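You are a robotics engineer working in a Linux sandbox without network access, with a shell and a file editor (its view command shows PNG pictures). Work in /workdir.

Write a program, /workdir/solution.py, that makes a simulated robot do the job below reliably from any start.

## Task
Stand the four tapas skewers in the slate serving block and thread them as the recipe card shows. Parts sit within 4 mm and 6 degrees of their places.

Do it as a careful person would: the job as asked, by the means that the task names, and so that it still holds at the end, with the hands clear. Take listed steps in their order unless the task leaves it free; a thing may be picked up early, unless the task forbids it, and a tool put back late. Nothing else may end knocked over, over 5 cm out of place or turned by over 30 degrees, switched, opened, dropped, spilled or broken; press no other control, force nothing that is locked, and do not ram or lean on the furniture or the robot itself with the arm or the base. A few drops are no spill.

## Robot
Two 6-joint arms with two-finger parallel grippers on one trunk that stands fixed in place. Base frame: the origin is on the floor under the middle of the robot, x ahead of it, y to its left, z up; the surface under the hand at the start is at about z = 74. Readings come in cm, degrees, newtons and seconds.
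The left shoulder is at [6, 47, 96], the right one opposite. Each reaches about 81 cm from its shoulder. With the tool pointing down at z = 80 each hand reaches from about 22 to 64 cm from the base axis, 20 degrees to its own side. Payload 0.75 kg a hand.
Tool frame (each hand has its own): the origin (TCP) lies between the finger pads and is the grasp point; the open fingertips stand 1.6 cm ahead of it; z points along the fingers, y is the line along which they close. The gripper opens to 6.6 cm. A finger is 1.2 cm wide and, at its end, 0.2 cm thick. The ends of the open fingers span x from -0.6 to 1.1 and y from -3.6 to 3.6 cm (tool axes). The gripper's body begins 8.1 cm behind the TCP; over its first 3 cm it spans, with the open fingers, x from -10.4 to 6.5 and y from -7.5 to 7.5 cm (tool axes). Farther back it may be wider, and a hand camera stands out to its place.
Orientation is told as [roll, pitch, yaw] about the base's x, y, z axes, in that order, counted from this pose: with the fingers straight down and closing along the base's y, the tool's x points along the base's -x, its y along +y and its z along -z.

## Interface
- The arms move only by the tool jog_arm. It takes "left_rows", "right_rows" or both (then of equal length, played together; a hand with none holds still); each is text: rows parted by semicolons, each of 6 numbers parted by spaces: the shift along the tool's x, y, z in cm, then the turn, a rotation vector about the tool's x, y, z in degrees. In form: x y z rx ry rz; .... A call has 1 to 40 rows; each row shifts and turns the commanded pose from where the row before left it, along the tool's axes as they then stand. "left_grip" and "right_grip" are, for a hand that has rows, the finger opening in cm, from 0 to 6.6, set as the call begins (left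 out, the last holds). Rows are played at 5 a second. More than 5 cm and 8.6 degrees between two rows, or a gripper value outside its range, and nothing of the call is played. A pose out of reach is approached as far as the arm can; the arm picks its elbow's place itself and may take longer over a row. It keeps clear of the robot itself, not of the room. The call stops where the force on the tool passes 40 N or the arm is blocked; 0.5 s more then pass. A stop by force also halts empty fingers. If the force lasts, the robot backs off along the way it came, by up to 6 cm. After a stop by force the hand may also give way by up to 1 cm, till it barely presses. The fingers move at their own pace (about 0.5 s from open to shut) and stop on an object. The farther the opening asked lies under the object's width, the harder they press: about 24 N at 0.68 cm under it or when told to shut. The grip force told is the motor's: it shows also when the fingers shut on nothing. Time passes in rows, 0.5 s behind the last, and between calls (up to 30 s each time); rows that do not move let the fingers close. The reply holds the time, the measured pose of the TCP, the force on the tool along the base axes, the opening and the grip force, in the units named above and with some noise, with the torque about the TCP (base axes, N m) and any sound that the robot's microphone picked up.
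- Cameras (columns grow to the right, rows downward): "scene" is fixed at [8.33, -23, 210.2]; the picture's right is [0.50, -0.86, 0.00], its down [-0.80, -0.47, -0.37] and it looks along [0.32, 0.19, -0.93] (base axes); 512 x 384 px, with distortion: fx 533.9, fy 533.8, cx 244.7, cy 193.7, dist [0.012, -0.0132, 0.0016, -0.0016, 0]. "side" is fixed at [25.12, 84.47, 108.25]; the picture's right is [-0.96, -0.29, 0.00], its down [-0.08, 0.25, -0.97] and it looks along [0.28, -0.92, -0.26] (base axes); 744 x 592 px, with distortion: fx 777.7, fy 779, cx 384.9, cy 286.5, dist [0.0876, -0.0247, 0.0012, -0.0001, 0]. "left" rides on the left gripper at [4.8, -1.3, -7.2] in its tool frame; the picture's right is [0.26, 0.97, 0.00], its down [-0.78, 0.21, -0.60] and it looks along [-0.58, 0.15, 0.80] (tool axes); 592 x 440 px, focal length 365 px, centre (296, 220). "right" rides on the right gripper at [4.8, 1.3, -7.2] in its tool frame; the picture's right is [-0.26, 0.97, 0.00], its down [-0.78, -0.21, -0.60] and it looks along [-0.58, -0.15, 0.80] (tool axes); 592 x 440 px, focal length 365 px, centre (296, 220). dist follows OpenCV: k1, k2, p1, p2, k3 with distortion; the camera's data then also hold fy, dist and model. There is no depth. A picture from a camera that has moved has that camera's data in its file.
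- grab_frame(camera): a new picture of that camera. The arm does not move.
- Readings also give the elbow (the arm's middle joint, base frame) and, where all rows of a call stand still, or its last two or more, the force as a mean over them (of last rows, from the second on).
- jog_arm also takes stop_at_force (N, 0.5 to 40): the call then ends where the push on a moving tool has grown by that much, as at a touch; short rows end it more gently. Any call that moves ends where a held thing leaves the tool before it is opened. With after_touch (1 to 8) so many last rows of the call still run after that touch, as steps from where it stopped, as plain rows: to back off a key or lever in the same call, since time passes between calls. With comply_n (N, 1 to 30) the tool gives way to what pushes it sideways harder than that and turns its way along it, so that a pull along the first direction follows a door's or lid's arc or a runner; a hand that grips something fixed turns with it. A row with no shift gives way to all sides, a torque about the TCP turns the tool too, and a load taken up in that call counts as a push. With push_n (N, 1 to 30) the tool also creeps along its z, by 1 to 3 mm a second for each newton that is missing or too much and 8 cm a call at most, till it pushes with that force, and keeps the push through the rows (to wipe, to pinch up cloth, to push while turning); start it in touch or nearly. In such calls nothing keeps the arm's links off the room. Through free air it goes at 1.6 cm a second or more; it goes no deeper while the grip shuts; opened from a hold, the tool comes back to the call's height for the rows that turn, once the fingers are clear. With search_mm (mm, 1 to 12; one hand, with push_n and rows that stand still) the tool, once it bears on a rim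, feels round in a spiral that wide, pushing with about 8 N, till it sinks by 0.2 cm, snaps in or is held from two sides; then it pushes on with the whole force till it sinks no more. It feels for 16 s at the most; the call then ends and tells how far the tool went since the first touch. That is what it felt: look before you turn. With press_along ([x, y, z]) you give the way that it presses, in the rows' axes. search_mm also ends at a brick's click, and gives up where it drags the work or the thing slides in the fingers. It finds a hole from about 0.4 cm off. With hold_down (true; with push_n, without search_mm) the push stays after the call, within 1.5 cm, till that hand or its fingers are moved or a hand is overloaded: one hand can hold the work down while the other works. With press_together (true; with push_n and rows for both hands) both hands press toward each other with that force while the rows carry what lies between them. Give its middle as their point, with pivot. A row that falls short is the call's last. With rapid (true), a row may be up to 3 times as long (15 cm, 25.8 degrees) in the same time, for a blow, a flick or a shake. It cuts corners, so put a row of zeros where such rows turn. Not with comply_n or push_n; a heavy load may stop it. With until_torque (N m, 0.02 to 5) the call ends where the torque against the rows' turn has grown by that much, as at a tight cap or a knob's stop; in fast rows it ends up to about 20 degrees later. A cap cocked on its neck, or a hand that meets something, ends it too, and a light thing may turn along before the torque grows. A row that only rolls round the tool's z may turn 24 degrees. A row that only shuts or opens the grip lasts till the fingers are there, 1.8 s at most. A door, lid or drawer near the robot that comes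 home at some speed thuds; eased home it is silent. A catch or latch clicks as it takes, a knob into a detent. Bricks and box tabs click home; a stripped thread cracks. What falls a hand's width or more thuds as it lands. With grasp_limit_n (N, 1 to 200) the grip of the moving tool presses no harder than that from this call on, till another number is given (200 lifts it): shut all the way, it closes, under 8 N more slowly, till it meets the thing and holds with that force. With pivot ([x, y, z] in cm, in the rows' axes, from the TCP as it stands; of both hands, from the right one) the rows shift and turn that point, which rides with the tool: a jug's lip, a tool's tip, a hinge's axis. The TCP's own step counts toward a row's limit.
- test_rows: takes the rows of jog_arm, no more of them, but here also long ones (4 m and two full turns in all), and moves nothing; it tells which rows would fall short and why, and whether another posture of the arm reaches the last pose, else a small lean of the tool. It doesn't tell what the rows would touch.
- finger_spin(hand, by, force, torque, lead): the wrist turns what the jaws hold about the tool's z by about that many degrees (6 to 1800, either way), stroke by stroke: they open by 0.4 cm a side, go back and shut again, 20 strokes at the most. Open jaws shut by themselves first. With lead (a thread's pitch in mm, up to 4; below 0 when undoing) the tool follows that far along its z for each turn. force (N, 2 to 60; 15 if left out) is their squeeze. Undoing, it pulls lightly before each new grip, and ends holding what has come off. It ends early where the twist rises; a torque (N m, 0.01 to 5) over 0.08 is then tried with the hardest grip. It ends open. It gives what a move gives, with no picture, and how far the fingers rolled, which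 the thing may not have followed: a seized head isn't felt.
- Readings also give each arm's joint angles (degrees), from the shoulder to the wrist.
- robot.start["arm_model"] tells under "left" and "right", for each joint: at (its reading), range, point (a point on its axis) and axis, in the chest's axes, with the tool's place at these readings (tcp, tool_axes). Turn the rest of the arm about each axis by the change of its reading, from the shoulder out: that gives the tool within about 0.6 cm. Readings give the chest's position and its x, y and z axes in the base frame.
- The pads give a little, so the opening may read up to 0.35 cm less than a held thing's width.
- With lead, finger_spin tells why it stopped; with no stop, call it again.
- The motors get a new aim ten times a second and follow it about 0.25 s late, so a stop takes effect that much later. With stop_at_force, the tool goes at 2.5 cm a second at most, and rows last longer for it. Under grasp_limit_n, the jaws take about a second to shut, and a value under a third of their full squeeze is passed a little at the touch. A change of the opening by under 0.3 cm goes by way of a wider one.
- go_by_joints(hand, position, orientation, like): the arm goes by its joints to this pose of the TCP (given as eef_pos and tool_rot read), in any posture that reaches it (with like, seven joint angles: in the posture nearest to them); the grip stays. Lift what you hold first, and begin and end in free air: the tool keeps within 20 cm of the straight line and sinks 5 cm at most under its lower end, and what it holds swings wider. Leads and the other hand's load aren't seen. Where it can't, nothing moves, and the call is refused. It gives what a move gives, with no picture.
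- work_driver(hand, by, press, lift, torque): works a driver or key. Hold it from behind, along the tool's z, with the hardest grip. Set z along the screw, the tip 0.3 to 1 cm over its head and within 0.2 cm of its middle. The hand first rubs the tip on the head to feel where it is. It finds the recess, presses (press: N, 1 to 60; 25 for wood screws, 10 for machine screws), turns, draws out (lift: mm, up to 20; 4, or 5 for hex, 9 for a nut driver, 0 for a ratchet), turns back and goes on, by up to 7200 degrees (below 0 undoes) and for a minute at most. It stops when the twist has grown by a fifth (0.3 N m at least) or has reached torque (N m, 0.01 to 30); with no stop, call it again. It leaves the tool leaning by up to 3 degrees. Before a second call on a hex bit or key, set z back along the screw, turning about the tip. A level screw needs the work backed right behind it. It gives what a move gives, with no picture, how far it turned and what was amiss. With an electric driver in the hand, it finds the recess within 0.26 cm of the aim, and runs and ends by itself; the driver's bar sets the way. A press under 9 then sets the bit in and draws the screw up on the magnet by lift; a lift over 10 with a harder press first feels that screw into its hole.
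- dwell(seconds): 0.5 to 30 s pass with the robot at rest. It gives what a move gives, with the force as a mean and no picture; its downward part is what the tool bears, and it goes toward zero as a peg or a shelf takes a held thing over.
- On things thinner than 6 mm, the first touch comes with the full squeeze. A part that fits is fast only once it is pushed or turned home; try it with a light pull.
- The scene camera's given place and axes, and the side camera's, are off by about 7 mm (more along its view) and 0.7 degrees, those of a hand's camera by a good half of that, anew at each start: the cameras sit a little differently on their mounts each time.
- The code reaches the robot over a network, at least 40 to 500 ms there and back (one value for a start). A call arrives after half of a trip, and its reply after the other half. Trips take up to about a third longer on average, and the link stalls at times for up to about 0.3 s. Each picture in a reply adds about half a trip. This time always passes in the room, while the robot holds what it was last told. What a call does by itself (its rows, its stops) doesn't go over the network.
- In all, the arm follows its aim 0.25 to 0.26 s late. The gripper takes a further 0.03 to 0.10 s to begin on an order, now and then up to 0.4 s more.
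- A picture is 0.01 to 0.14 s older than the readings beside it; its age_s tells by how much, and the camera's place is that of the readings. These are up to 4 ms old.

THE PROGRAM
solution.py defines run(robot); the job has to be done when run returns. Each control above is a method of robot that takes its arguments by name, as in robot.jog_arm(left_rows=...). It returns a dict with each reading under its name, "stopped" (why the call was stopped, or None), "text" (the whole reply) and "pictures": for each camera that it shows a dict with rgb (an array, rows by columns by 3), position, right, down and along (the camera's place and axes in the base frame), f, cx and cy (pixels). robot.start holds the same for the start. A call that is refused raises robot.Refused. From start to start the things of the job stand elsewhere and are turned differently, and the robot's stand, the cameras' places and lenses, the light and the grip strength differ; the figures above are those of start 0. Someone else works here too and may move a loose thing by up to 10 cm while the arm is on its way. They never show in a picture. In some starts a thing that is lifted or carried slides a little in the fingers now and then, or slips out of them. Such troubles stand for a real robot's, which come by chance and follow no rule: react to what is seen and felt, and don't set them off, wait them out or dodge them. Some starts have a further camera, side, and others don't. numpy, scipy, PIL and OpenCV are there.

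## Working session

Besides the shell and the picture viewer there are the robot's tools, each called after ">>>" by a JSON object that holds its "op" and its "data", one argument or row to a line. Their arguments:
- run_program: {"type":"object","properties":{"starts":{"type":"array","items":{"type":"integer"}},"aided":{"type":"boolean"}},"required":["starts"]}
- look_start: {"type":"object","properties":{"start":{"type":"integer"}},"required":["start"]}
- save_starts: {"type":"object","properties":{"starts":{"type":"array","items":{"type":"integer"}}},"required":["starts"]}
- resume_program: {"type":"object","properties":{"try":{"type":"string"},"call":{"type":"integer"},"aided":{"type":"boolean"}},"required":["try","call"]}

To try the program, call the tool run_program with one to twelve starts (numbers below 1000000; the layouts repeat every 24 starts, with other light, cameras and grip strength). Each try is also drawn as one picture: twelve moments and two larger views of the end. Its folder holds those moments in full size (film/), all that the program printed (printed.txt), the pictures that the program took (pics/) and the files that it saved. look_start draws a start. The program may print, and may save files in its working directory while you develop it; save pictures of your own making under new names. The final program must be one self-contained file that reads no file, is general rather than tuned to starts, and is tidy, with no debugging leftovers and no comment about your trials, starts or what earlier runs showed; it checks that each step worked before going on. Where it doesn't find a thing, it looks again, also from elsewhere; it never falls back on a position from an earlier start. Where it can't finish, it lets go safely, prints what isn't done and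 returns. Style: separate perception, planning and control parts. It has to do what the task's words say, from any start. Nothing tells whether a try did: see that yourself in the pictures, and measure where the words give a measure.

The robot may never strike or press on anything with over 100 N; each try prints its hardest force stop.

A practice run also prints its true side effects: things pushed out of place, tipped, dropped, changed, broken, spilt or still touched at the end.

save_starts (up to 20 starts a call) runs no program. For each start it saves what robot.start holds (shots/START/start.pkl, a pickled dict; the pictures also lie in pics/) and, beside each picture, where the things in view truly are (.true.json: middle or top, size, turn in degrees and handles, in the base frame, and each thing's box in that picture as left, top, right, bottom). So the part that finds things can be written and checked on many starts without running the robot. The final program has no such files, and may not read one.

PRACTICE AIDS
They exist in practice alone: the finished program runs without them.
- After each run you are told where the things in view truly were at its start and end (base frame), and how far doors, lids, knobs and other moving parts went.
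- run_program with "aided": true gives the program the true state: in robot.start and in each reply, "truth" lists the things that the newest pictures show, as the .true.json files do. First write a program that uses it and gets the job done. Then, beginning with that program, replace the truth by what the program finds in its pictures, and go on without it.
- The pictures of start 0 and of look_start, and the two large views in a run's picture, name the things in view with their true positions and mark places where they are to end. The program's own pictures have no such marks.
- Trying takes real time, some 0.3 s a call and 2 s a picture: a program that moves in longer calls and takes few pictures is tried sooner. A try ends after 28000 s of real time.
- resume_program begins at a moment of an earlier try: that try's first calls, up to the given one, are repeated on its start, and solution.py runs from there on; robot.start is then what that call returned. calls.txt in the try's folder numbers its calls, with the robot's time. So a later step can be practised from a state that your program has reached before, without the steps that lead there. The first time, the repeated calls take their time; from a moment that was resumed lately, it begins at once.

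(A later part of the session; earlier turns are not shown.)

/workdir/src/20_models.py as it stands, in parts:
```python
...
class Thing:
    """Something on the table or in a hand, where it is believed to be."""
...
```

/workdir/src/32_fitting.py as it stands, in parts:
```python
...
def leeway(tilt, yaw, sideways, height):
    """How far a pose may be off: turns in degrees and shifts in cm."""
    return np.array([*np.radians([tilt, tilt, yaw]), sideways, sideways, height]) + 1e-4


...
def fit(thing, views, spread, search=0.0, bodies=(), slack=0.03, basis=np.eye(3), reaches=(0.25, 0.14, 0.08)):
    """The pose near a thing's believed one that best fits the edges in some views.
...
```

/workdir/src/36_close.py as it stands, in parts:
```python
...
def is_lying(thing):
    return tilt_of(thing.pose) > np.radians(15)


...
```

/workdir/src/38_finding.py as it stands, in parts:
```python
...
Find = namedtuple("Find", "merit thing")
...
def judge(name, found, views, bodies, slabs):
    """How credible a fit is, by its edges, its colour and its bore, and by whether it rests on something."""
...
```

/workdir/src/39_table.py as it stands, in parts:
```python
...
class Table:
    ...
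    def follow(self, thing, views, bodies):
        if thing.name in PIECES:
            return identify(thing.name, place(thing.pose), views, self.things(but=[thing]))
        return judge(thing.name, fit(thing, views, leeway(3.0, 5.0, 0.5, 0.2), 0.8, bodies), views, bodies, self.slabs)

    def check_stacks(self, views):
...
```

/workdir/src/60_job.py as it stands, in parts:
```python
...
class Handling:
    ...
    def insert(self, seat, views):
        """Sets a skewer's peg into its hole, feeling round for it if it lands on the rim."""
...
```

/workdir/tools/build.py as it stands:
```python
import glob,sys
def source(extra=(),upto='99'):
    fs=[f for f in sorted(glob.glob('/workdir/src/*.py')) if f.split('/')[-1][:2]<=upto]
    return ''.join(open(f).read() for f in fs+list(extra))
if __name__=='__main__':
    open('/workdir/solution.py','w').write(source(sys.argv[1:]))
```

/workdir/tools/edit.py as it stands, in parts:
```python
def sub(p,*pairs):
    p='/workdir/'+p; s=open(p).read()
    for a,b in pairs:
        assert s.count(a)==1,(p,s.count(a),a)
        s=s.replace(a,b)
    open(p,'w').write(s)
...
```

```bash
cd /workdir; cat src/47_plan.py src/50_arm.py
```

```text
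# =============================================================================
# Planning: which move comes next
# =============================================================================

DETOUR, HOPELESS = 6.0, 80.0
PEG_ENTRY, TIP_ENTRY = 3.2, 1.2


def hole_berth(table, hole, but=None):
    """The berth for what belongs in a hole next."""
    stack, wanted = table.stacks[hole], table.next_on(hole)
    room = Room(table.things(but=[but] + stack[1:]))
    if not stack:
        return Berth(wanted.pose, ANY_TURN, PEG_ENTRY, 0.0, room, hole)
    to_tip = TABLE + COLLAR_IN_BLOCK + SKEWER_TIP - place(wanted.pose)[2]
    return Berth(wanted.pose, QUARTER_TURNS if wanted.name == "manchego" else ANY_TURN,
                 to_tip + wanted.shape.half[2] + TIP_ENTRY, to_tip - 0.8, room, hole)


def free_spots(table, thing):
    """Spots on the table or on a board that have room around them, and how much."""
    spots = GRID[::4, ::4].reshape(-1, 3)
    spots = spots[(spots[:, 0] > 25.0) & (spots[:, 0] < 62.0) & (np.abs(spots[:, 1]) < 46.0)]
    spots = spots + np.multiply.outer(support(spots, table.slabs), UP)
    others = table.things(but=[thing])
    spots = spots[~covered(spots, others, ("block", "rack", "card"), 4.0)
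                  & (covered(spots, others, ("board",), 2.5) == covered(spots, others, ("board",), -2.0))]
    skin = np.concatenate([carry(other.pose, other.shape.skin) for other in others if other.name != "board"])
    space = KDTree(skin[:, :2]).query(spots[:, :2])[0]
    return spots[space > 3.5], space[space > 3.5]


def resting_berths(table, thing, spot):
    """Berths at a spot: upright if the thing can stand, and lying in various directions if it cannot or lies."""
    room, half = Room(table.things(but=[thing])), thing.shape.parts[0].corners.max(0)
    berths = [] if thing.name == "skewer" else [Berth(frame(spot + half[2] * UP), ANY_TURN, 3.0, 0.0, room, None)]
    if thing.name == "skewer" or tilt_of(thing.pose) > np.radians(65):
        for heading in np.radians(np.arange(0.0, 360.0, 45.0)):
            pose = frame(spot + half[0] * UP, about(2, heading) @ about(1, np.pi / 2))
            beads = carry(pose, thing.shape.beads[:, :3])
            if room.tree.query(beads)[0].min() > 2.5 and np.all(support(beads, table.slabs) == spot[2]):
                berths.append(Berth(pose, QUARTER_TURNS if thing.name == "manchego" else ANY_TURN, 3.0, 0.0, room, None))
    return berths


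def layer_of(thing):
    return next(number for number, names in enumerate(RECIPE) if thing.name in names)


def onward_cost(calibrations, table, thing, pose, holes):
    """What it will cost to take a thing, put down so, to one of some holes when its turn has come."""
    later, staged = table.foreseen(layer_of(thing), but=thing), Thing(thing.name, pose)
    options = pick_options(calibrations, later.things() + [staged], staged)
    moves = [direct_move(calibrations, staged, options, hole_berth(later, hole)) for hole in holes]
    return np.mean([move.cost if move else HOPELESS for move in moves]) if moves else 0.0


def holes_for(table, thing):
    layer = layer_of(thing)
    return [hole for hole, stack in enumerate(table.stacks) if len(stack) <= layer and RECIPE[layer][hole] == thing.name]


def staging_move(calibrations, table, thing, options, holes):
    """The best move of a thing to a free spot from which it gets to some holes; None if there is none."""
    spots, space = free_spots(table, thing)
    stretch = {hand: np.linalg.norm((spots - SHOULDER[hand])[:, :2], axis=1) for hand in HANDS}
    pairs = itertools.product([hand for hand in options if options[hand]], HANDS) if len(spots) else ()
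    awkward = {(giver, taker): sum(excess(np.abs(stretch[hand] - 45.0) - 7.0, 7.0) for hand in {giver, taker})
               + excess(9.0 - space, 3.0) + 2.0 * covered(spots, table.slabs, ("block",), 12.0) for giver, taker in pairs}
    best = None
    for _ in range(5):
        for (giver, _), drawback in awkward.items():
            spot = spots[drawback.argmin()]
            drawback[np.linalg.norm(spots - spot, axis=1) < 7.0] += 100.0
            for berth in resting_berths(table, thing, spot):
                move = direct_move(calibrations, thing, {giver: options[giver]}, berth)
                if move and (best is None or move.cost + DETOUR < best.cost):
                    onward = onward_cost(calibrations, table, thing, move.way.pose, holes)
                    best = cheapest([best, move._replace(cost=move.cost + DETOUR + onward)])
        if best and best.cost < HOPELESS / 3:
            break
    return best


def rescuing_move(calibrations, table):
    """A move that puts aside a piece which the skewers would fence in."""
    for piece in table.loose:
        if piece.name in PIECES and near(piece, place(table.block.pose), 30.0):
            fenced = table.foreseen(layer_of(piece) + 1, but=piece).things() + [piece]
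            later = cheapest(sum(pick_options(calibrations, fenced, piece).values(), []))
            if later is None or later.cost > 8.0:
                options = pick_options(calibrations, table.things(), piece)
                now = cheapest(sum(options.values(), []))
                if now and (later is None or now.cost < later.cost - 4.0):
                    return staging_move(calibrations, table, piece, options, holes_for(table, piece))
    return None


def clearing_move(calibrations, table, thing):
    """A move that puts aside a piece which lies in the way of a thing."""
    for other in table.loose:
        if other.name in PIECES and other is not thing and near(other, place(thing.pose), 6.0):
            if any(pick_options(calibrations, table.things(but=[other]), thing).values()):
                return staging_move(calibrations, table, other, pick_options(calibrations, table.things(), other),
                                    holes_for(table, other))
    return None


def shared_cost(moves, things, holes):
    """The least that it costs to share out things among holes."""
    return min(sum(min(moves[pair].cost, 20.0) if moves.get(pair) else 20.0 for pair in zip(order, holes))
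               for order in itertools.permutations(things + [None] * (len(holes) - len(things)), len(holes)))


def next_move(calibrations, table, holding=None):
    """The move to make next, or None; holding gives the pick that a hand has already made, by hand.

    The hole that is farthest from the hand that serves it comes first, since full holes bar the way.
    """
    wanted = {hole: table.next_on(hole).name for hole in table.open_holes()}
    rescue = rescuing_move(calibrations, table) if "skewer" in wanted.values() and not holding else None
    if rescue:
        return rescue
    options = {table.held: holding} if holding else {thing: pick_options(calibrations, table.things(), thing)
                                                     for thing in table.loose if thing.name in wanted.values()}
    moves = {(thing, hole): direct_move(calibrations, thing, options[thing], hole_berth(table, hole, thing))
             for thing in options for hole in wanted if wanted[hole] == thing.name}
    direct = {hole: min((move for (_, to), move in moves.items() if move and to == hole), default=None,
                        key=lambda move: move.cost + shared_cost(moves, [other for other in options if other is not move.thing],
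                                                                 [other for other in wanted if other != hole]))
              for hole in wanted}

    def remoteness(hole):
        hands = [direct[hole].hand] if direct[hole] else HANDS
        return min(np.linalg.norm(place(table.next_on(hole).pose) - SHOULDER[hand]) for hand in hands)

    holes = sorted(wanted, key=remoteness, reverse=True)
    for hole in holes:
        move = cheapest(moves.get((thing, hole)) for thing in options if thing.put_aside)
        if move and move.cost < 3 * DETOUR:
            return move
    for hole in holes:
        move = direct[hole]
        if move is None or move.cost > 2 * DETOUR:
            move = cheapest([move] + [staging_move(calibrations, table, thing, options[thing], [hole])
                                      for thing in options if thing.name == wanted[hole]])
        if move and move.cost < HOPELESS:
            return move
    if holding:
        return staging_move(calibrations, table, table.held, holding, holes_for(table, table.held))
    return cheapest(clearing_move(calibrations, table, thing) for thing in options)


# =============================================================================
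# Control: one arm
# =============================================================================

class Setback(Exception):
    """A step did not go as planned; the things have to be looked at again."""


class Rethink(Exception):
    """A thing lies or sits otherwise than a move was planned for; the move has to be planned anew."""


class Arm:
    """Moves an arm to true tool poses, leading each joint by what it sags and what its friction holds back."""

    SAG = np.radians([0.0, 1.5, 0.75, 0.0, 0.1, 0.0])
    FRICTION = np.radians([0.2, 0.2, 0.5, 0.15, 0.3, 0.22])
    LOADED_FRICTION = np.radians([0.0, 0.85, 0.05, 0.0, 0.0, 0.0])
    SLACK = np.radians(0.04)

    def __init__(self, robot, hand):
        self.robot, self.hand = robot, hand
        self.read(robot.start)
        mount = inverse(forward(hand, self.joints)) @ camera_pose(robot.start["pictures"][hand])
        self.calibration = Calibration(hand, mount, View(robot.start["pictures"][hand]))
        self.load, self.way_out, self.parked = None, None, False
        self.sense = np.zeros(6)
        self.surplus = np.zeros((2, 6))
        self.command = self.joints - self.lag(self.joints, self.sense)

    def read(self, reply):
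        self.joints = backward(self.hand, pose_from_reading(reply[self.hand + "_eef_pos"], reply[self.hand + "_tool_rot"]))
        self.opening = min(reply[self.hand + "_grip_width"], WIDEST)

    def call(self, control, **arguments):
        try:
            reply = control(**arguments)
        except self.robot.Refused as refusal:
            raise Setback(f"the {self.hand} arm refused a move: {refusal}") from refusal
        self.read(reply)
        self.parked = False
        if reply["stopped"]:
            self.command = self.joints - self.lag(self.joints, self.sense)
            raise Setback(f"the {self.hand} arm was stopped: {reply['stopped']}")

    @property
    def tool(self):
        return self.calibration.tool(self.joints)

    def lag(self, joints, sense):
        """By how much joints rest beyond their commands, after moving in a sense from -1 to 1."""
        load = gravity_load(self.hand, joints)
        learnt = 0.5 * ((1 - sense) * self.surplus[0] + (1 + sense) * self.surplus[1])
        return self.SAG * load - (self.FRICTION + self.LOADED_FRICTION * np.abs(load)) * sense + learnt

    def jump(self, tool):
        """Goes to a pose in free air by the robot's own way, which also ties the command to a known pose."""
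        joints = self.calibration.joints_for(tool)
        asked = forward(self.hand, joints)
        self.sense = np.sign(joints - self.joints)
        self.call(self.robot.go_by_joints, hand=self.hand, position=place(asked).tolist(),
                  orientation=reading_angles(asked).tolist())
        self.command = joints

    def rows_to(self, commands):
        """The rows of jog_arm that lead through joint commands, none of them too long."""
        rows = []
        for command in commands:
            distance, angle = gap(forward(self.hand, self.command), forward(self.hand, command))
            count = int(max(distance / 4.6, angle / np.radians(7.8))) + 1
            poses = forward(self.hand, np.linspace(self.command, command, count + 1))
            steps = twist_of(inverse(poses[:-1]) @ poses[1:])
            rows += [[*step[3:], *np.degrees(step[:3])] for step in steps]
            self.command = command
        return rows

    def play(self, rows, **options):
        for first in range(0, len(rows), 40):
            text = "; ".join(" ".join(f"{value:.5f}" for value in row) for row in rows[first:first + 40])
            self.call(self.robot.jog_arm, **{self.hand + "_rows": text}, **options)

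    def follow(self, path, rest=1, free=True, **options):
        """Passes through joint readings, one a row. In free air, what is left over at the end is learnt."""
        commands, before = [], self.joints
        for joints in path:
            self.sense = np.clip(self.sense + (joints - before) / self.SLACK, -1.0, 1.0)
            commands.append(joints - self.lag(joints, self.sense))
            before = joints
        self.play(self.rows_to(commands) + [[0.0] * 6] * rest, **options)
        left_over = self.joints - path[-1]
        if np.abs(left_over).max() > np.radians(5.0):
            self.command = self.joints - self.lag(self.joints, self.sense)
            raise Setback(f"the {self.hand} arm fell short of its way")
        if free:
            share = np.array([1 - self.sense, 1 + self.sense]) / (1 + self.sense**2)
            self.surplus = np.clip(self.surplus + share * left_over, -0.015, 0.015)

    def travel(self, path, **options):
        """Follows a finely spaced route at travelling speed, starting and ending gently."""
        count = len(path)
        rows = int(count / 3.0) + 3
        progress = np.cumsum(np.minimum(np.minimum(np.arange(1, rows + 1), np.arange(rows, 0, -1)), 3.0))
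        self.follow(path[np.maximum(np.round(progress / progress[-1] * count).astype(int) - 1, 0)], **options)

    def glide(self, tool, step=1.0, **options):
        self.follow(straight(self.calibration, self.tool, tool, step), **options)

    def align(self, tool, tolerance=0.06, tries=4):
        """Corrects the pose until the fingertips are within a tolerance of where they should be."""
        for _ in range(tries):
            distance, angle = gap(backed(self.tool, -1.0), backed(tool, -1.0))
            if distance < tolerance and angle < np.radians(0.6):
                break
            self.glide(tool, 0.5, rest=2)

    def fingers_at(self, opening):
        return {self.hand + "_grip": float(np.clip(opening, 0.0, WIDEST))}

    def wait(self, rows, **options):
        self.play([[0.0] * 6] * rows, **options)

    def holds_load(self):
        return self.load is not None and abs(self.opening - pressed_width(self.load)) < 0.5

    def carrying(self, pose, height):
        """The tool pose that has the load at a height above a pose."""
        return shifted(pose @ inverse(self.load.pose), height * UP)

    def look(self):
        picture = self.robot.grab_frame(camera=self.hand)["pictures"][self.hand]
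        return self.calibration.view(picture, self.joints, self.opening)
```

```bash
cd /workdir; cat src/60_job.py dev/record.py dev/trace.py
```

```text
# =============================================================================
# Control: moving about and looking
# =============================================================================

PARKED = {"left": frame((25.0, 42.0, 104.0), TOOL_DOWN), "right": frame((25.0, -42.0, 104.0), TOOL_DOWN)}
OVER_ALL, ABOVE_SKEWERS = 95.0, 87.5


class Workplace:
    """The two arms and the table, with the means to get about and to keep the table's state known."""

    def __init__(self, robot):
        self.robot, self.table = robot, None
        self.arms = {hand: Arm(robot, hand) for hand in HANDS}
        self.calibrations = {hand: arm.calibration for hand, arm in self.arms.items()}
        self.random = np.random.default_rng(0)

    def other(self, arm):
        return next(other for other in self.arms.values() if other is not arm)

    def travel(self, arm, tool, room, opening=None):
        options = {} if opening is None else arm.fingers_at(opening)
        path = route(arm.calibration, room, arm.tool, tool, max(arm.opening, opening or 0.0), arm.load)
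        if path is None:
            raise Setback(f"the {arm.hand} arm found no free way")
        arm.way_out = None
        arm.travel(path, rest=2, **options)
        if arm.load and not arm.holds_load():
            raise Setback(f"the {arm.load.name} slipped out")

    def park(self, arm):
        if not arm.parked:
            self.travel(arm, PARKED[arm.hand], Room(self.table.things()))
            arm.parked = True

    def go(self, arm, tool, room, opening=None):
        self.park(self.other(arm))
        self.travel(arm, tool, room, opening)

    def look(self, arm):
        view, other = arm.look(), self.other(arm)
        view.screens += arm_bodies(other.hand, other.joints, other.opening)
        return view

    def look_past_load(self, arm):
        view = self.look(arm)
        if arm.load:
            view.screens += Thing(arm.load.name, view.tool @ arm.load.pose).bodies()
        return view

    def look_from_near(self, arm, tool, points, room, apart_from=(), opening=None):
        """A view of some points from a vantage near a tool pose, as a list that is empty if there is none."""
        there = vantage(arm.calibration, room, tool, points, opening or arm.opening, arm.load, apart_from, self.random)
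        if there is None:
            return []
        self.go(arm, there, room, opening)
        return [self.look_past_load(arm)]

    def tour(self, tools):
        """Views from tool poses high over the table, given by hand."""
        room, views = Room(self.table.things(), ABOVE_SKEWERS), {hand: [] for hand in HANDS}
        for arm in sorted(self.arms.values(), key=lambda arm: arm.parked):
            for tool in in_order(arm.calibration, tools[arm.hand], arm.joints):
                if place(arm.tool)[2] < OVER_ALL - 3.0:
                    self.go(arm, raised(arm.hand, arm.tool, OVER_ALL), Room(self.table.things()))
                if route(arm.calibration, room, arm.tool, tool, WIDEST, arm.load) is not None:
                    self.go(arm, tool, room, None if arm.load else WIDEST)
                    views[arm.hand].append(self.look_past_load(arm))
        return views

    def survey(self, points, views=()):
        """Looks at some points from several sides, beyond what some views show, and updates the table."""
        points = points[~covered(points, self.table.slabs, ("card",), 0.0)]
        wanted = np.full(len(points), 2.5)
        for hand, view in views:
            wanted = np.maximum(wanted - worth(self.calibrations[hand], view.tool[None], points)[0], 0.0)
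        room = Room(self.table.things(), ABOVE_SKEWERS)
        more = self.tour(covering_poses(self.calibrations, room, points, wanted, self.random))
        self.table.update([view for _, view in views] + more["left"] + more["right"])

    def survey_all(self, views=()):
        self.survey(spots_around(np.array([45.0, -5.0, TABLE]), 62.0), views)

    def overview(self):
        """The fixed camera's view, with the arms out of the way."""
        for arm in self.arms.values():
            if not arm.parked:
                arm.jump(raised(arm.hand, arm.tool, 104.0))
                arm.jump(PARKED[arm.hand])
                arm.parked = True
        view = View(self.robot.grab_frame(camera="scene")["pictures"]["scene"])
        view.screens = [body for arm in self.arms.values() for body in arm_bodies(arm.hand, arm.joints, WIDEST)]
        view.wood = table_tone([view])
        return view

    def set_up(self):
        """Finds the block, calibrates both arms on it and finds everything else."""
        for attempt in range(5):
            scene = [self.overview()]
            block = Thing("block", slab_guesses(scene, "block", 3)[attempt // 2])
            self.table = Table([block] + [Thing(name, pose) for name, count in (("card", 1), ("rack", 1), ("board", 2))
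                                          for pose in slab_guesses(scene, name, count)])
            room = Room(self.table.things(), ABOVE_SKEWERS)
            views = self.tour({hand: calibration_poses(self.calibrations[hand], room, block, self.random) for hand in HANDS})
            if min(calibrate(self.calibrations, block, views).values()) > 0.7:
                break
        else:
            raise Setback("the serving block was not found")
        if block.pose[1, 0] > 0.0:
            block.pose = block.pose @ frame(rotation=about(2, np.pi))
        self.survey_all([(hand, view) for hand in HANDS for view in views[hand]])

    def withdraw(self, arm):
        """Takes a hand out of whatever it was doing, and notes if it has lost its load."""
        if arm.parked and not arm.load:
            return
        arm.wait(3)
        if not arm.holds_load():
            width = pressed_width(arm.load) if arm.load else arm.opening
            self.table.held = None if arm.load else self.table.held
            arm.load = None
            arm.wait(4, **arm.fingers_at(max(width, arm.opening) + RELEASE))
        if arm.way_out is not None:
            way_out, arm.way_out = arm.way_out, None
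            arm.glide(way_out, 0.7, free=False)
        arm.glide(raised(arm.hand, arm.tool, OVER_ALL), 2.0, free=False)
        arm.jump(arm.tool)

    def take_stock(self, spots):
        """Looks round some spots, and all over the table if something is missing then."""
        for arm in self.arms.values():
            self.withdraw(arm)
        self.survey(np.concatenate([spots_around(spot, 10.0) for spot in spots]))
        for _ in range(2):
            if self.table.missing():
                self.survey_all()


# =============================================================================
# Control: picking things up and putting them in place
# =============================================================================

GRIP_FORCE = {"skewer": 20.0, "piece": 12.0}
PEG_LENGTH = -PEG_END - COLLAR_TOP
PEG_SEARCH = np.concatenate([np.zeros((2, 3)), ring(0.14, count=6), ring(0.27, count=10)])


class Handling:
    """One move of one thing by one arm."""

    def __init__(self, workplace, move):
        self.workplace, self.table, self.arm = workplace, workplace.table, workplace.arms[move.hand]
        self.thing, self.pick, self.berth = move.thing, move.pick, move.berth

    def neighbours(self, spot):
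        return bodies_of([other for other in self.table.things(but=[self.thing])
                          if near(other, spot, other.shape.extent + 12.0)])

    def fetch(self):
        """Goes to the thing, closes in on it by sight, grips it and lifts it."""
        workplace, arm, thing, pick = self.workplace, self.arm, self.thing, self.pick
        room, hover = Room(self.table.things()), backed(pick.tool, BACK_OFF)
        planned = Thing(thing.name, thing.pose)
        views = workplace.look_from_near(arm, hover, carry(thing.pose, thing.shape.parts[0].corners[::5]), room,
                                         [place(hover @ arm.calibration.mount())], pick.opening)
        workplace.go(arm, hover, room, pick.opening)
        views.append(workplace.look(arm))
        self.recognise(views, planned)
        arm.way_out = hover
        for distance in (3.0, 0.3):
            arm.glide(backed(following(pick.tool, planned, thing), distance), 0.8, rest=2, free=distance > 1.0)
            views.append(workplace.look(arm))
            self.track(views)
        arm.glide(following(pick.tool, planned, thing), 0.3, rest=2, free=False)
        arm.wait(7, grasp_limit_n=GRIP_FORCE.get(thing.name, GRIP_FORCE["piece"]), **arm.fingers_at(0.0))
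        arm.load = Thing(thing.name, inverse(arm.tool) @ thing.pose)
        self.table.take(thing)
        if not arm.holds_load():
            raise Setback(f"the fingers did not get hold of the {thing.name}")
        arm.way_out = shifted(arm.tool, 3.5 * UP)
        arm.glide(arm.way_out, 0.7)
        self.check_grip()

    def recognise(self, views, planned):
        """Makes sure that the thing is there, and lies as the pick was planned for."""
        thing = self.thing
        found = self.table.follow(thing, views, self.neighbours(place(thing.pose)))
        if found.merit < LIKELY:
            raise Setback(f"the {thing.name} is not where it was")
        thing.pose = found.thing.pose
        if (gap(thing.pose, planned.pose)[0] > 1.0 or abs(tilt_of(thing.pose) - tilt_of(planned.pose)) > np.radians(14)
                or is_lying(thing) != is_lying(planned)
                or is_lying(thing) and abs(thing.pose[:3, 2] @ planned.pose[:3, 2]) < np.cos(np.radians(20))):
            raise Rethink

    def track(self, views):
        """Refines the thing's pose, having made sure that the newest view still shows it there."""
        thing, bodies = self.thing, self.neighbours(place(self.thing.pose))
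        turns = (3.0, 3.0) if is_lying(thing) else (1.0, 3.0 * (thing.name == "manchego"))
        if fit(thing, views[-1:], leeway(*turns, 0.2, 0.1), 0.3, bodies).edges < LIKELY:
            raise Setback(f"the {thing.name} has moved")
        thing.pose = fit(thing, views, leeway(*turns, 0.3, 0.2), 0.3, bodies).pose

    def check_grip(self):
        """Looks how the load sits in the fingers. Returns the view, and whether the load has slid."""
        arm = self.arm
        if not arm.holds_load():
            raise Setback(f"the {self.thing.name} slipped out")
        view = self.workplace.look(arm)
        found = fit_held(arm.load, view)
        if found.merit < LIKELY:
            raise Setback(f"the {self.thing.name} cannot be made out between the fingers")
        distance, angle = gap(arm.load.pose, found.thing.pose)
        arm.load = found.thing
        view.screens += Thing(arm.load.name, view.tool @ arm.load.pose).bodies()
        return view, distance > 0.35 or angle > np.radians(6.0)

    def deliver(self):
        """Takes the load into its berth, lets go and checks that it sits there."""
        arm, berth = self.arm, self.berth
        way, views = self.bring_over()
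        seat = way.pose if berth.hole is None else self.locate_seat(way.pose, views)
        arm.way_out = arm.carrying(seat, berth.entry)
        if berth.hole is None:
            self.lower(seat, 0.8)
            self.lower(seat, 0.1, free=False)
        elif self.thing.name == "skewer":
            self.insert(seat, views)
        else:
            self.thread(seat, way.drop, views)
        arm.load = None
        self.table.put(way.pose, berth.hole)
        arm.wait(4, **arm.fingers_at(arm.opening + RELEASE + 0.1))
        arm.glide(arm.way_out, 0.8)
        self.check_seated()

    def bring_over(self):
        """Carries the load to where its way into the berth begins. Returns that way and views of the place."""
        workplace, arm, berth = self.workplace, self.arm, self.berth
        for _ in range(3):
            way = placings(arm.calibration, self.thing.name, [arm.load.pose], berth)[0]
            if way is None:
                raise Rethink
            above, views = arm.carrying(way.pose, berth.entry), []
            if berth.hole is not None:
                stack = self.table.stacks[berth.hole]
                points = (carry(stack[0].pose, np.outer([4.0, 6.0, 8.0, SKEWER_TIP], UP)) if stack else
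                          ring(0.8, count=6) + place(way.pose) - COLLAR_TOP * UP)
                for _ in range(2):
                    eyes = [place(view.pose) for view in views] + [place(above @ arm.calibration.mount())]
                    views += workplace.look_from_near(arm, above, points, berth.room, eyes)
            workplace.go(arm, above, berth.room)
            view, slid = self.check_grip()
            if not slid:
                return way, views + [view]
        raise Setback(f"the {self.thing.name} keeps sliding in the fingers")

    def locate_seat(self, seat, views):
        """Where a seat is in the newest views: by the block and, for a piece, by the tip of its skewer."""
        block, stack = self.table.block, self.table.stacks[self.berth.hole]
        others = [thing for thing in self.table.things(but=[block] + stack[:1]) if near(thing, place(seat), 20.0)]
        found = fit(block, views, leeway(0.3, 0.5, 0.3, 0.2), 0.5, bodies_of(others + stack[:1]))
        change = found.pose @ inverse(block.pose)
        if found.edges < SLAB_EDGES or gap(change @ seat, seat)[0] > 0.9:
            raise Setback("the block is not where it was")
        seat = frame(place(change @ seat), about(2, turn_vector(axes(change))[2]) @ axes(seat))
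        if not stack:
            return seat
        skewer = Thing("skewer", change @ block.pose @ frame((BLOCK_HOLES[self.berth.hole], 0.0, COLLAR_IN_BLOCK)))
        found = fit(skewer, views, leeway(1.5, 0.0, 0.1, 0.05), 0.3, bodies_of(others), reaches=(0.1, 0.08, 0.06))
        if found.edges < LIKELY:
            raise Setback("a skewer is not where it was")
        tip = carry(found.pose, SKEWER_TIP * UP[None])[0]
        return frame([tip[0], tip[1], place(seat)[2]], axes(seat))

    def lower(self, seat, height, free=True):
        """Brings the load to a height above its seat. Returns by how much it stays higher."""
        tool = self.arm.carrying(seat, height)
        self.arm.glide(tool, 0.45, rest=2, free=free)
        if free:
            self.arm.align(tool)
        return place(self.arm.tool)[2] - place(tool)[2]

    def insert(self, seat, views):
        """Sets a skewer's peg into its hole, feeling round for it if it lands on the rim."""
        arm = self.arm
        for offset in PEG_SEARCH:
            self.lower(shifted(seat, offset), PEG_LENGTH + 0.45)
            if not offset.any():
                view, slid = self.check_grip()
                if slid:
                    raise Rethink
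                seat = self.locate_seat(self.berth.pose @ frame(rotation=axes(self.berth.pose).T @ axes(seat)),
                                        views + [view])
                self.lower(seat, PEG_LENGTH + 0.3)
            if self.lower(shifted(seat, offset), PEG_LENGTH - 0.65, free=False) < 0.3:
                break
            arm.glide(arm.carrying(shifted(seat, offset), PEG_LENGTH + 0.6), 0.45, free=False)
        else:
            raise Setback("the skewer's peg did not find its hole")
        seat = shifted(seat, offset)
        self.lower(seat, 0.1, free=False)
        self.check_grip()
        if place(arm.tool @ arm.load.pose)[2] - place(seat)[2] > 0.7:
            raise Setback("the skewer did not go down into its hole")

    def thread(self, seat, drop, views):
        """Passes a piece over the skewer's tip and takes it down as far as the hand can follow."""
        at_tip = self.berth.entry - TIP_ENTRY
        self.lower(seat, at_tip + 0.6)
        if self.check_grip()[1]:
            raise Rethink
        self.lower(seat, at_tip + 0.35)
        if self.lower(seat, at_tip - 1.2, free=False) > 0.4 or self.check_grip()[1]:
            raise Setback(f"the {self.thing.name} did not go over the skewer's tip")
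        self.lower(seat, drop + 0.15, free=False)

    def check_seated(self):
        workplace, thing = self.workplace, self.thing
        points, room = carry(thing.pose, thing.shape.parts[0].corners[::5]), Room(self.table.things())
        views = workplace.look_from_near(self.arm, self.arm.tool, points, room)
        check = self.table.follow if self.berth.hole is None else fit_seated
        found = check(thing, views, self.neighbours(place(thing.pose))) if views else Find(0.0, thing)
        if found.merit < LIKELY:
            raise Setback(f"the {thing.name} is not seen in its place")
        thing.pose = found.thing.pose


# =============================================================================
# The job
# =============================================================================

def holding_of(workplace):
    """By hand, the pick that has been made already."""
    return {hand: [Pick(0.0, arm.tool, arm.load.pose, arm.opening)] for hand, arm in workplace.arms.items() if arm.load}


def assemble(workplace):
    """Makes move after move, and looks at things again after each setback, until the block is seen complete."""
    table, doubts, idle, setbacks = workplace.table, [], 0, 0
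    for _ in range(90):
        try:
            if doubts:
                workplace.take_stock(doubts)
                doubts = []
            if not table.open_holes():
                workplace.take_stock([place(stack[0].pose) for stack in table.stacks])
                if not table.open_holes():
                    return
            move = next_move(workplace.calibrations, table, holding_of(workplace))
            if move is None:
                idle += 1
                if idle > 3:
                    return
                workplace.survey_all()
                continue
            handling = Handling(workplace, move)
            if not table.held:
                doubts = [place(move.thing.pose)]
                handling.fetch()
            doubts = [place(move.berth.pose)]
            handling.deliver()
            doubts = []
        except Rethink:
            doubts = []
        except Setback as setback:
            print(f"Setback: {setback}.")
            doubts = doubts or [place(table.block.pose)]
            setbacks += 1
            if setbacks > 15:
                return


def clear_away(workplace):
    """Puts down what a hand still holds and takes both hands out of the way."""
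    for arm in workplace.arms.values():
        workplace.withdraw(arm)
    if workplace.table.held:
        move = staging_move(workplace.calibrations, workplace.table, workplace.table.held, holding_of(workplace), [])
        if move:
            Handling(workplace, move).deliver()
    for arm in workplace.arms.values():
        workplace.park(arm)


def report(table):
    for hole in range(len(BLOCK_HOLES)):
        lacking = [layer[hole] for layer in RECIPE[len(table.stacks[hole]) if table else 0:]]
        print(f"Hole {hole + 1}: " + (f"NOT DONE, it lacks {', '.join(lacking)}." if lacking else "done."))


def run(robot):
    workplace = Workplace(robot)
    try:
        workplace.set_up()
        assemble(workplace)
    except Setback as setback:
        print(f"Giving up: {setback}.")
    try:
        clear_away(workplace)
    except (Setback, Rethink) as setback:
        print(f"The hands could not be cleared: {setback}.")
    report(workplace.table)


# ---- development only
import pickle, time
class Recorder:
    def __init__(s, robot):
        s.robot = robot; s.Refused = robot.Refused; s.start = robot.start; s.calls = []; s.notes = []; s.truth = robot.start.get('truth')
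        s.calls.append(('start', {}, s.clean(robot.start)))
    def clean(s, r):
        d = {k: v for k, v in r.items() if k != 'pictures'}
        d['pictures'] = {c: {a: b for a, b in p.items() if a != 'rgb'} for c, p in r.get('pictures', {}).items()}
        return d
    def __getattr__(s, name):
        def call(**kw):
            try: r = getattr(s.robot, name)(**kw)
            except s.Refused as e:
                s.calls.append((name, kw, str(e))); raise
            s.calls.append((name, kw, s.clean(r))); s.last = r
            if r.get('truth'): s.truth = r['truth']
            if len(s.calls) % 50 == 0: s.save()
            return r
        return call
    def note(s, *a):
        with open('notes.txt', 'a') as f: print(len(s.calls) - 1, *a, file=f)
    def save(s): pickle.dump(s.calls, open('calls.pkl', 'wb'))
np.set_printoptions(precision=2, suppress=True, linewidth=220)
SHORT={'slate serving block':'block','tapas skewer':'skewer','chorizo slice':'chorizo','manchego cube':'manchego','green olive':'olive','gherkin chunk':'gherkin','pearl onion':'onion','cherry tomato':'tomato'}
def truethings(T):
    out=[]
    for t in T:
        if t['name'] not in SHORT: continue
        n=SHORT[t['name']]; c=np.array(t['centre'],float)
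        if n=='block': c[2]-=1.7
        if n=='skewer': c[2]-=3.1
        th=Thing(n,frame(c,about(2,np.radians(t['yaw'])))); th.tilt=t['tilt']; out.append(th)
    return out


def _trace():
    g = globals(); R = []
    def note(*a): R[0].note(*a)
    def tru(name, at):
        c = [t for t in R[0].truth or [] if SHORT.get(t['name']) == name]
        if not c: return ''
        t = min(c, key=lambda t: np.linalg.norm(np.array(t['centre']) - at)); return 'TRUE %s y%.0f t%.0f' % (t['centre'], t['yaw'], t['tilt'])
    def wrap(owner, name, before=None, after=None):
        f = g[name] if owner is None else getattr(owner, name)
        def w(*a, **k):
            if before: before(*a, **k)
            r = f(*a, **k)
            if after: after(r, *a, **k)
            return r
        if owner is None: g[name] = w
        else: setattr(owner, name, w)
    def show(t): return '%s %s t%.0f h%.0f' % (t.name, place(t.pose), np.degrees(tilt_of(t.pose)), np.degrees(own_heading(t)))
    def state(W):
        n = len(R[0].calls) - 1
        pickle.dump(dict(errors={h: c.errors for h, c in W.calibrations.items()}, wood={h: c.wood for h, c in W.calibrations.items()},
             slabs=[(t.name, t.pose) for t in W.table.slabs], loose=[(t.name, t.pose) for t in W.table.loose], stacks=[[(t.name, t.pose) for t in s] for s in W.table.stacks],
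             loads={h: a.load and (a.load.name, a.load.pose) for h, a in W.arms.items()}), open('state_%04d.pkl' % n, 'wb'))
    WP = []
    wrap(Workplace, '__init__', after=lambda r, s, *a: WP.append(s))
    wrap(None, 'calibrate', after=lambda r, *a: note('calibrated', r))
    wrap(None, 'next_move', before=lambda *a: state(WP[0]), after=lambda m, *a: note('=== NONE' if m is None else '=== %s %s -> %s cost %.1f lean %.0f drop %.1f open %.1f' % (m.hand, show(m.thing), m.berth.hole if m.berth.hole is not None else place(m.berth.pose), m.cost, np.degrees(tilt_of(m.pick.tool)), m.way.drop, m.pick.opening)))
    wrap(Table, 'update', after=lambda r, s, v: note('update', len(v), 'views; missing', dict(s.missing()), 'stacks', [len(x) for x in s.stacks], 'blk', place(s.block.pose), [show(t) for t in s.loose if is_lying(t)]))
    wrap(Table, 'follow', after=lambda r, s, t, v, b: note(' follow %.2f' % r.merit, show(r.thing), 'd', place(r.thing.pose) - place(t.pose), len(v)))
    wrap(None, 'fit_seated', after=lambda r, t, v, b: note(' seated %.2f' % r.merit, t.name, place(r.thing.pose) - place(t.pose), 't%.1f' % np.degrees(tilt_of(r.thing.pose)), 'yaw %.1f' % np.degrees(off_square(own_heading(r.thing) - heading_of(WP[0].table.block.pose[:3, 0]))) if t.name == 'manchego' else '', len(v), tru(t.name, place(t.pose))))
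    wrap(Handling, 'track', after=lambda r, s, v: note(' track', show(s.thing)))
    wrap(None, 'fit_held', after=lambda r, l, v: note(' held %.2f' % r.merit, place(r.thing.pose), 'moved %.2f %.1f' % (gap(l.pose, r.thing.pose)[0], np.degrees(gap(l.pose, r.thing.pose)[1])), 'axis', r.thing.pose[:3, 2], 'w %.2f' % v.opening))
    wrap(Handling, 'locate_seat', after=lambda r, s, seat, v: note(' seat', place(r) - place(seat), len(v)))
    wrap(Handling, 'lower', after=lambda r, s, seat, h, **k: note(' lower %.2f' % h, place(s.arm.tool) - place(s.arm.carrying(seat, h)), R[0].last.get(s.arm.hand + '_force')))
    for E in (Setback, Rethink):
        def init(s, *a, E=E): Exception.__init__(s, *a); note('!!!', E.__name__, *a)
        E.__init__ = init
    inner = g['run']
    def run(robot):
        R.append(Recorder(robot))
        try: inner(R[0])
        except Exception:
            import traceback; note(traceback.format_exc()); print(traceback.format_exc()[-500:])
        R[0].save()
    g['run'] = run
_trace()
```

```bash
cd /workdir; cat tools/edit.py | head -30; python3 - <<'E'
import sys; sys.path.insert(0,'tools')
from edit import sub
sub('src/39_table.py', ('''        return judge(thing.name, fit(thing, views, leeway(3.0, 5.0, 0.5, 0.2), 0.8, bodies), views, bodies, self.slabs)
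''','''        found = fit(thing, views, leeway(3.0, 5.0, 0.5, 0.2), 0.8, bodies)
        if is_lying(thing):
            return judge(thing.name, found, views, bodies, self.slabs)
        return Find(found.edges * min(1.0, found.colour / 0.2), Thing(thing.name, found.pose))
'''))
E
python3 tools/build.py dev/record.py dev/trace.py
```

```text
def sub(p,*pairs):
    p='/workdir/'+p; s=open(p).read()
    for a,b in pairs:
        assert s.count(a)==1,(p,s.count(a),a)
        s=s.replace(a,b)
    open(p,'w').write(s)
def cut(p,first,last,new):
    """replace from the text first up to (not including) the text last"""
    p='/workdir/'+p; s=open(p).read(); i=s.index(first); j=s.index(last,i+1) if last else len(s)
    open(p,'w').write(s[:i]+new+s[j:])
```

>>> {"op": "run_program", "data": {
  "starts": [3,7,20],
  "aided": true
}}

```text
start 3: the program ran to its end; ended at 2140 s after 1089 calls; force stops 0; side effects: none; picture: runs/013_start3/film.png
truly, at the start (base frame, cm): slate serving block middle [34.3, 6.5, 75.7], turned -92.0 degrees; tapas skewer middle [44.9, -14.0, 80.9], turned -93.0 degrees; chorizo slice middle [50.2, 12.0, 74.6], turned 98.0 degrees; manchego cube middle [68.2, 29.0, 75.0], turned 42.0 degrees; green olive middle [39.0, 35.6, 75.2], turned 167.0 degrees; tapas skewer middle [49.1, -14.2, 80.9], turned -93.0 degrees; gherkin chunk middle [39.5, -18.0, 74.9], turned 170.0 degrees; pearl onion middle [44.4, 5.5, 74.9], turned -53.0 degrees; cherry tomato middle [58.7, -0.7, 75.2], turned 3.0 degrees; tapas skewer middle [53.2, -14.5, 80.9], turned -93.0 degrees; chorizo slice middle [61.0, 26.5, 75.8], turned -115.0 degrees; manchego cube middle [59.3, 41.7, 75.0], turned -10.0 degrees; green olive middle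 [55.8, 19.9, 75.2], turned 102.0 degrees; tapas skewer middle [57.4, -14.7, 80.9], turned -93.0 degrees; gherkin chunk middle [44.7, -38.6, 74.9], turned 113.0 degrees; pearl onion middle [66.7, -27.6, 74.9], turned -14.0 degrees
truly, at the end (base frame, cm): slate serving block middle [34.3, 6.5, 75.7], turned -92.0 degrees; tapas skewer middle [34.4, 9.5, 81.5], turned -4.0 degrees; chorizo slice middle [34.2, 3.5, 80.0], turned 84.0 degrees; manchego cube middle [34.2, 3.6, 81.7], turned 89.0 degrees; green olive middle [39.0, 35.6, 75.2], turned 167.0 degrees; tapas skewer middle [33.8, -2.2, 81.5], turned -60.0 degrees; gherkin chunk middle [34.5, 9.5, 80.3], turned -31.0 degrees; pearl onion middle [34.3, 9.5, 82.1], turned -76.0 degrees; cherry tomato middle [34.6, -19.7, 75.2], turned 5.0 degrees; tapas skewer middle [34.2, 3.5, 81.5], turned -86.0 degrees; chorizo slice middle [34.7, 15.7, 80.0], turned -80.0 degrees; manchego cube middle [34.7, 15.6, 81.7], turned -1.0 degrees; green olive middle [55.8, 19.9, 75.2], turned 102.0 degrees; tapas skewer middle [34.6, 15.6, 81.5], turned -119.0 degrees; gherkin chunk middle [33.8, -2.2, 80.3], turned 90.0 degrees; pearl onion middle [33.6, -2.1, 82.1], turned 22.0 degrees
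Setback: the skewer is not where it was.
Setback: the skewer is not where it was.
Setback: the skewer is not where it was.
Setback: the skewer has moved.
Setback: the gherkin is not seen in its place.
Setback: the gherkin did not go over the skewer's tip.
Setback: the tomato did not go over the skewer's tip.
Setback: a skewer is not where it was.
Setback: a skewer is not where it was.
Setback: a skewer is not where it was.
Setback: a skewer is not where it was.
Setback: a skewer is not where it was.
Setback: a skewer is not where it was.
Setback: a skewer is not where it was.
Setback: a skewer is not where it was.
Setback: a skewer is not where it was.
Hole 1: NOT DONE, it lacks olive.
Hole 2: done.
Hole 3: NOT DONE, it lacks olive.
Hole 4: NOT DONE, it lacks tomato.

start 7: the program ran to its end; ended at 929 s after 397 calls; force stops 0; side effects: tapa skewer is still touched; picture: runs/013_start7/film.png
truly, at the start (base frame, cm): slate serving block middle [44.1, -3.3, 75.7], turned -106.0 degrees; tapas skewer middle [47.3, -26.8, 80.9], turned -69.0 degrees; chorizo slice middle [60.4, 28.2, 74.6], turned 44.0 degrees; manchego cube middle [38.2, 15.3, 75.0], turned 14.0 degrees; green olive middle [43.7, 28.6, 75.2], turned -130.0 degrees; tapas skewer middle [51.3, -25.3, 80.9], turned -69.0 degrees; gherkin chunk middle [61.4, -9.7, 74.9], turned -33.0 degrees; pearl onion middle [67.7, -24.6, 74.9], turned -114.0 degrees; cherry tomato middle [55.6, -13.2, 75.2], turned 135.0 degrees; tapas skewer middle [55.2, -23.8, 80.9], turned -69.0 degrees; chorizo slice middle [60.5, -0.8, 74.6], turned -61.0 degrees; manchego cube middle [55.3, 9.1, 75.0], turned 158.0 degrees; green olive middle [65.5, 13.7, 75.2], turned 26.0 degrees; tapas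 skewer middle [59.1, -22.4, 80.9], turned -69.0 degrees; gherkin chunk middle [52.0, -50.1, 74.9], turned 117.0 degrees; pearl onion middle [63.2, -35.8, 74.9], turned 6.0 degrees
truly, at the end (base frame, cm): slate serving block middle [44.1, -3.3, 75.7], turned -106.0 degrees; tapas skewer middle [27.7, -42.4, 103.8], turned -118.0 degrees; chorizo slice middle [60.4, 28.2, 74.6], turned 44.0 degrees; manchego cube middle [38.2, 15.3, 75.0], turned 14.0 degrees; green olive middle [43.7, 28.6, 75.2], turned -130.0 degrees; tapas skewer middle [51.3, -25.3, 80.9], turned -69.0 degrees; gherkin chunk middle [61.4, -9.7, 74.9], turned -33.0 degrees; pearl onion middle [67.7, -24.6, 74.9], turned -114.0 degrees; cherry tomato middle [55.6, -13.2, 75.2], turned 135.0 degrees; tapas skewer middle [55.3, -23.8, 80.9], turned -69.0 degrees; chorizo slice middle [60.5, -0.8, 74.6], turned -61.0 degrees; manchego cube middle [55.3, 9.1, 75.0], turned 158.0 degrees; green olive middle [65.5, 13.7, 75.2], turned 26.0 degrees; tapas skewer middle [46.5, 5.4, 81.5], turned -86.0 degrees; gherkin chunk middle [52.0, -50.1, 74.9], turned 117.0 degrees; pearl onion middle [63.2, -35.8, 74.9], turned 6.0 degrees
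Setback: the skewer did not go down into its hole.
Setback: the skewer did not go down into its hole.
Hole 1: NOT DONE, it lacks chorizo, manchego, olive.
Hole 2: NOT DONE, it lacks skewer, gherkin, onion, tomato.
Hole 3: NOT DONE, it lacks skewer, chorizo, manchego, olive.
Hole 4: NOT DONE, it lacks skewer, gherkin, onion, tomato.

start 20: the program ran to its end; ended at 2655 s after 1201 calls; force stops 0; side effects: none; picture: runs/013_start20/film.png
truly, at the start (base frame, cm): slate serving block middle [47.5, 0.4, 75.7], turned 13.0 degrees; tapas skewer middle [36.5, -24.5, 80.9], turned -94.0 degrees; chorizo slice middle [46.3, 21.0, 75.8], turned -165.0 degrees; manchego cube middle [40.8, 11.9, 75.0], turned -163.0 degrees; green olive middle [65.4, -9.3, 75.2], turned 34.0 degrees; tapas skewer middle [40.7, -24.8, 80.9], turned -94.0 degrees; gherkin chunk middle [63.4, -30.4, 74.9], turned 143.0 degrees; pearl onion middle [39.6, -35.6, 74.9], turned 175.0 degrees; cherry tomato middle [48.8, -34.0, 76.4], turned 11.0 degrees; tapas skewer middle [44.9, -25.1, 80.9], turned -94.0 degrees; chorizo slice middle [65.1, 10.5, 74.6], turned 38.0 degrees; manchego cube middle [55.6, 31.3, 75.0], turned 38.0 degrees; green olive middle [63.8, 19.1, 76.4], turned -101.0 degrees; tapas skewer middle [49.1, -25.4, 80.9], turned -94.0 degrees; gherkin chunk middle [40.6, -10.3, 74.9], turned 151.0 degrees; pearl onion middle [55.6, -19.5, 74.9], turned -116.0 degrees
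truly, at the end (base frame, cm): slate serving block middle [47.5, 0.4, 75.7], turned 13.0 degrees; tapas skewer middle [44.6, -0.3, 81.5], turned -1.0 degrees; chorizo slice middle [44.6, -0.2, 80.0], turned -161.0 degrees; manchego cube middle [56.8, 2.1, 81.7], turned -76.0 degrees; green olive middle [17.3, -36.4, 75.0], turned 66.0 degrees; tapas skewer middle [56.7, 2.2, 81.5], turned 29.0 degrees; gherkin chunk middle [50.5, 0.9, 80.3], turned -143.0 degrees; pearl onion middle [38.8, -1.8, 82.1], turned -143.0 degrees; cherry tomato middle [38.8, -1.8, 84.3], turned 56.0 degrees; tapas skewer middle [38.7, -1.7, 81.5], turned -98.0 degrees; chorizo slice middle [56.7, 2.2, 80.0], turned 8.0 degrees; manchego cube middle [44.6, -0.2, 81.7], turned 15.0 degrees; green olive middle [44.6, -0.3, 83.9], turned 60.0 degrees; tapas skewer middle [50.5, 1.0, 81.5], turned 178.0 degrees; gherkin chunk middle [38.8, -1.8, 80.3], turned 109.0 degrees; pearl onion middle [50.4, 1.0, 82.1], turned -61.0 degrees
Setback: the gherkin did not go over the skewer's tip.
Setback: the onion did not go over the skewer's tip.
Setback: the manchego did not go over the skewer's tip.
Setback: the block is not where it was.
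Setback: a skewer is not where it was.
Setback: the block is not where it was.
Setback: the right arm was stopped: stopped in row 9 (right hand): the held thing left the tool; the commanded pose is now the measured one.
Setback: the block is not where it was.
Hole 1: NOT DONE, it lacks olive.
Hole 2: done.
Hole 3: done.
Hole 4: done.
```

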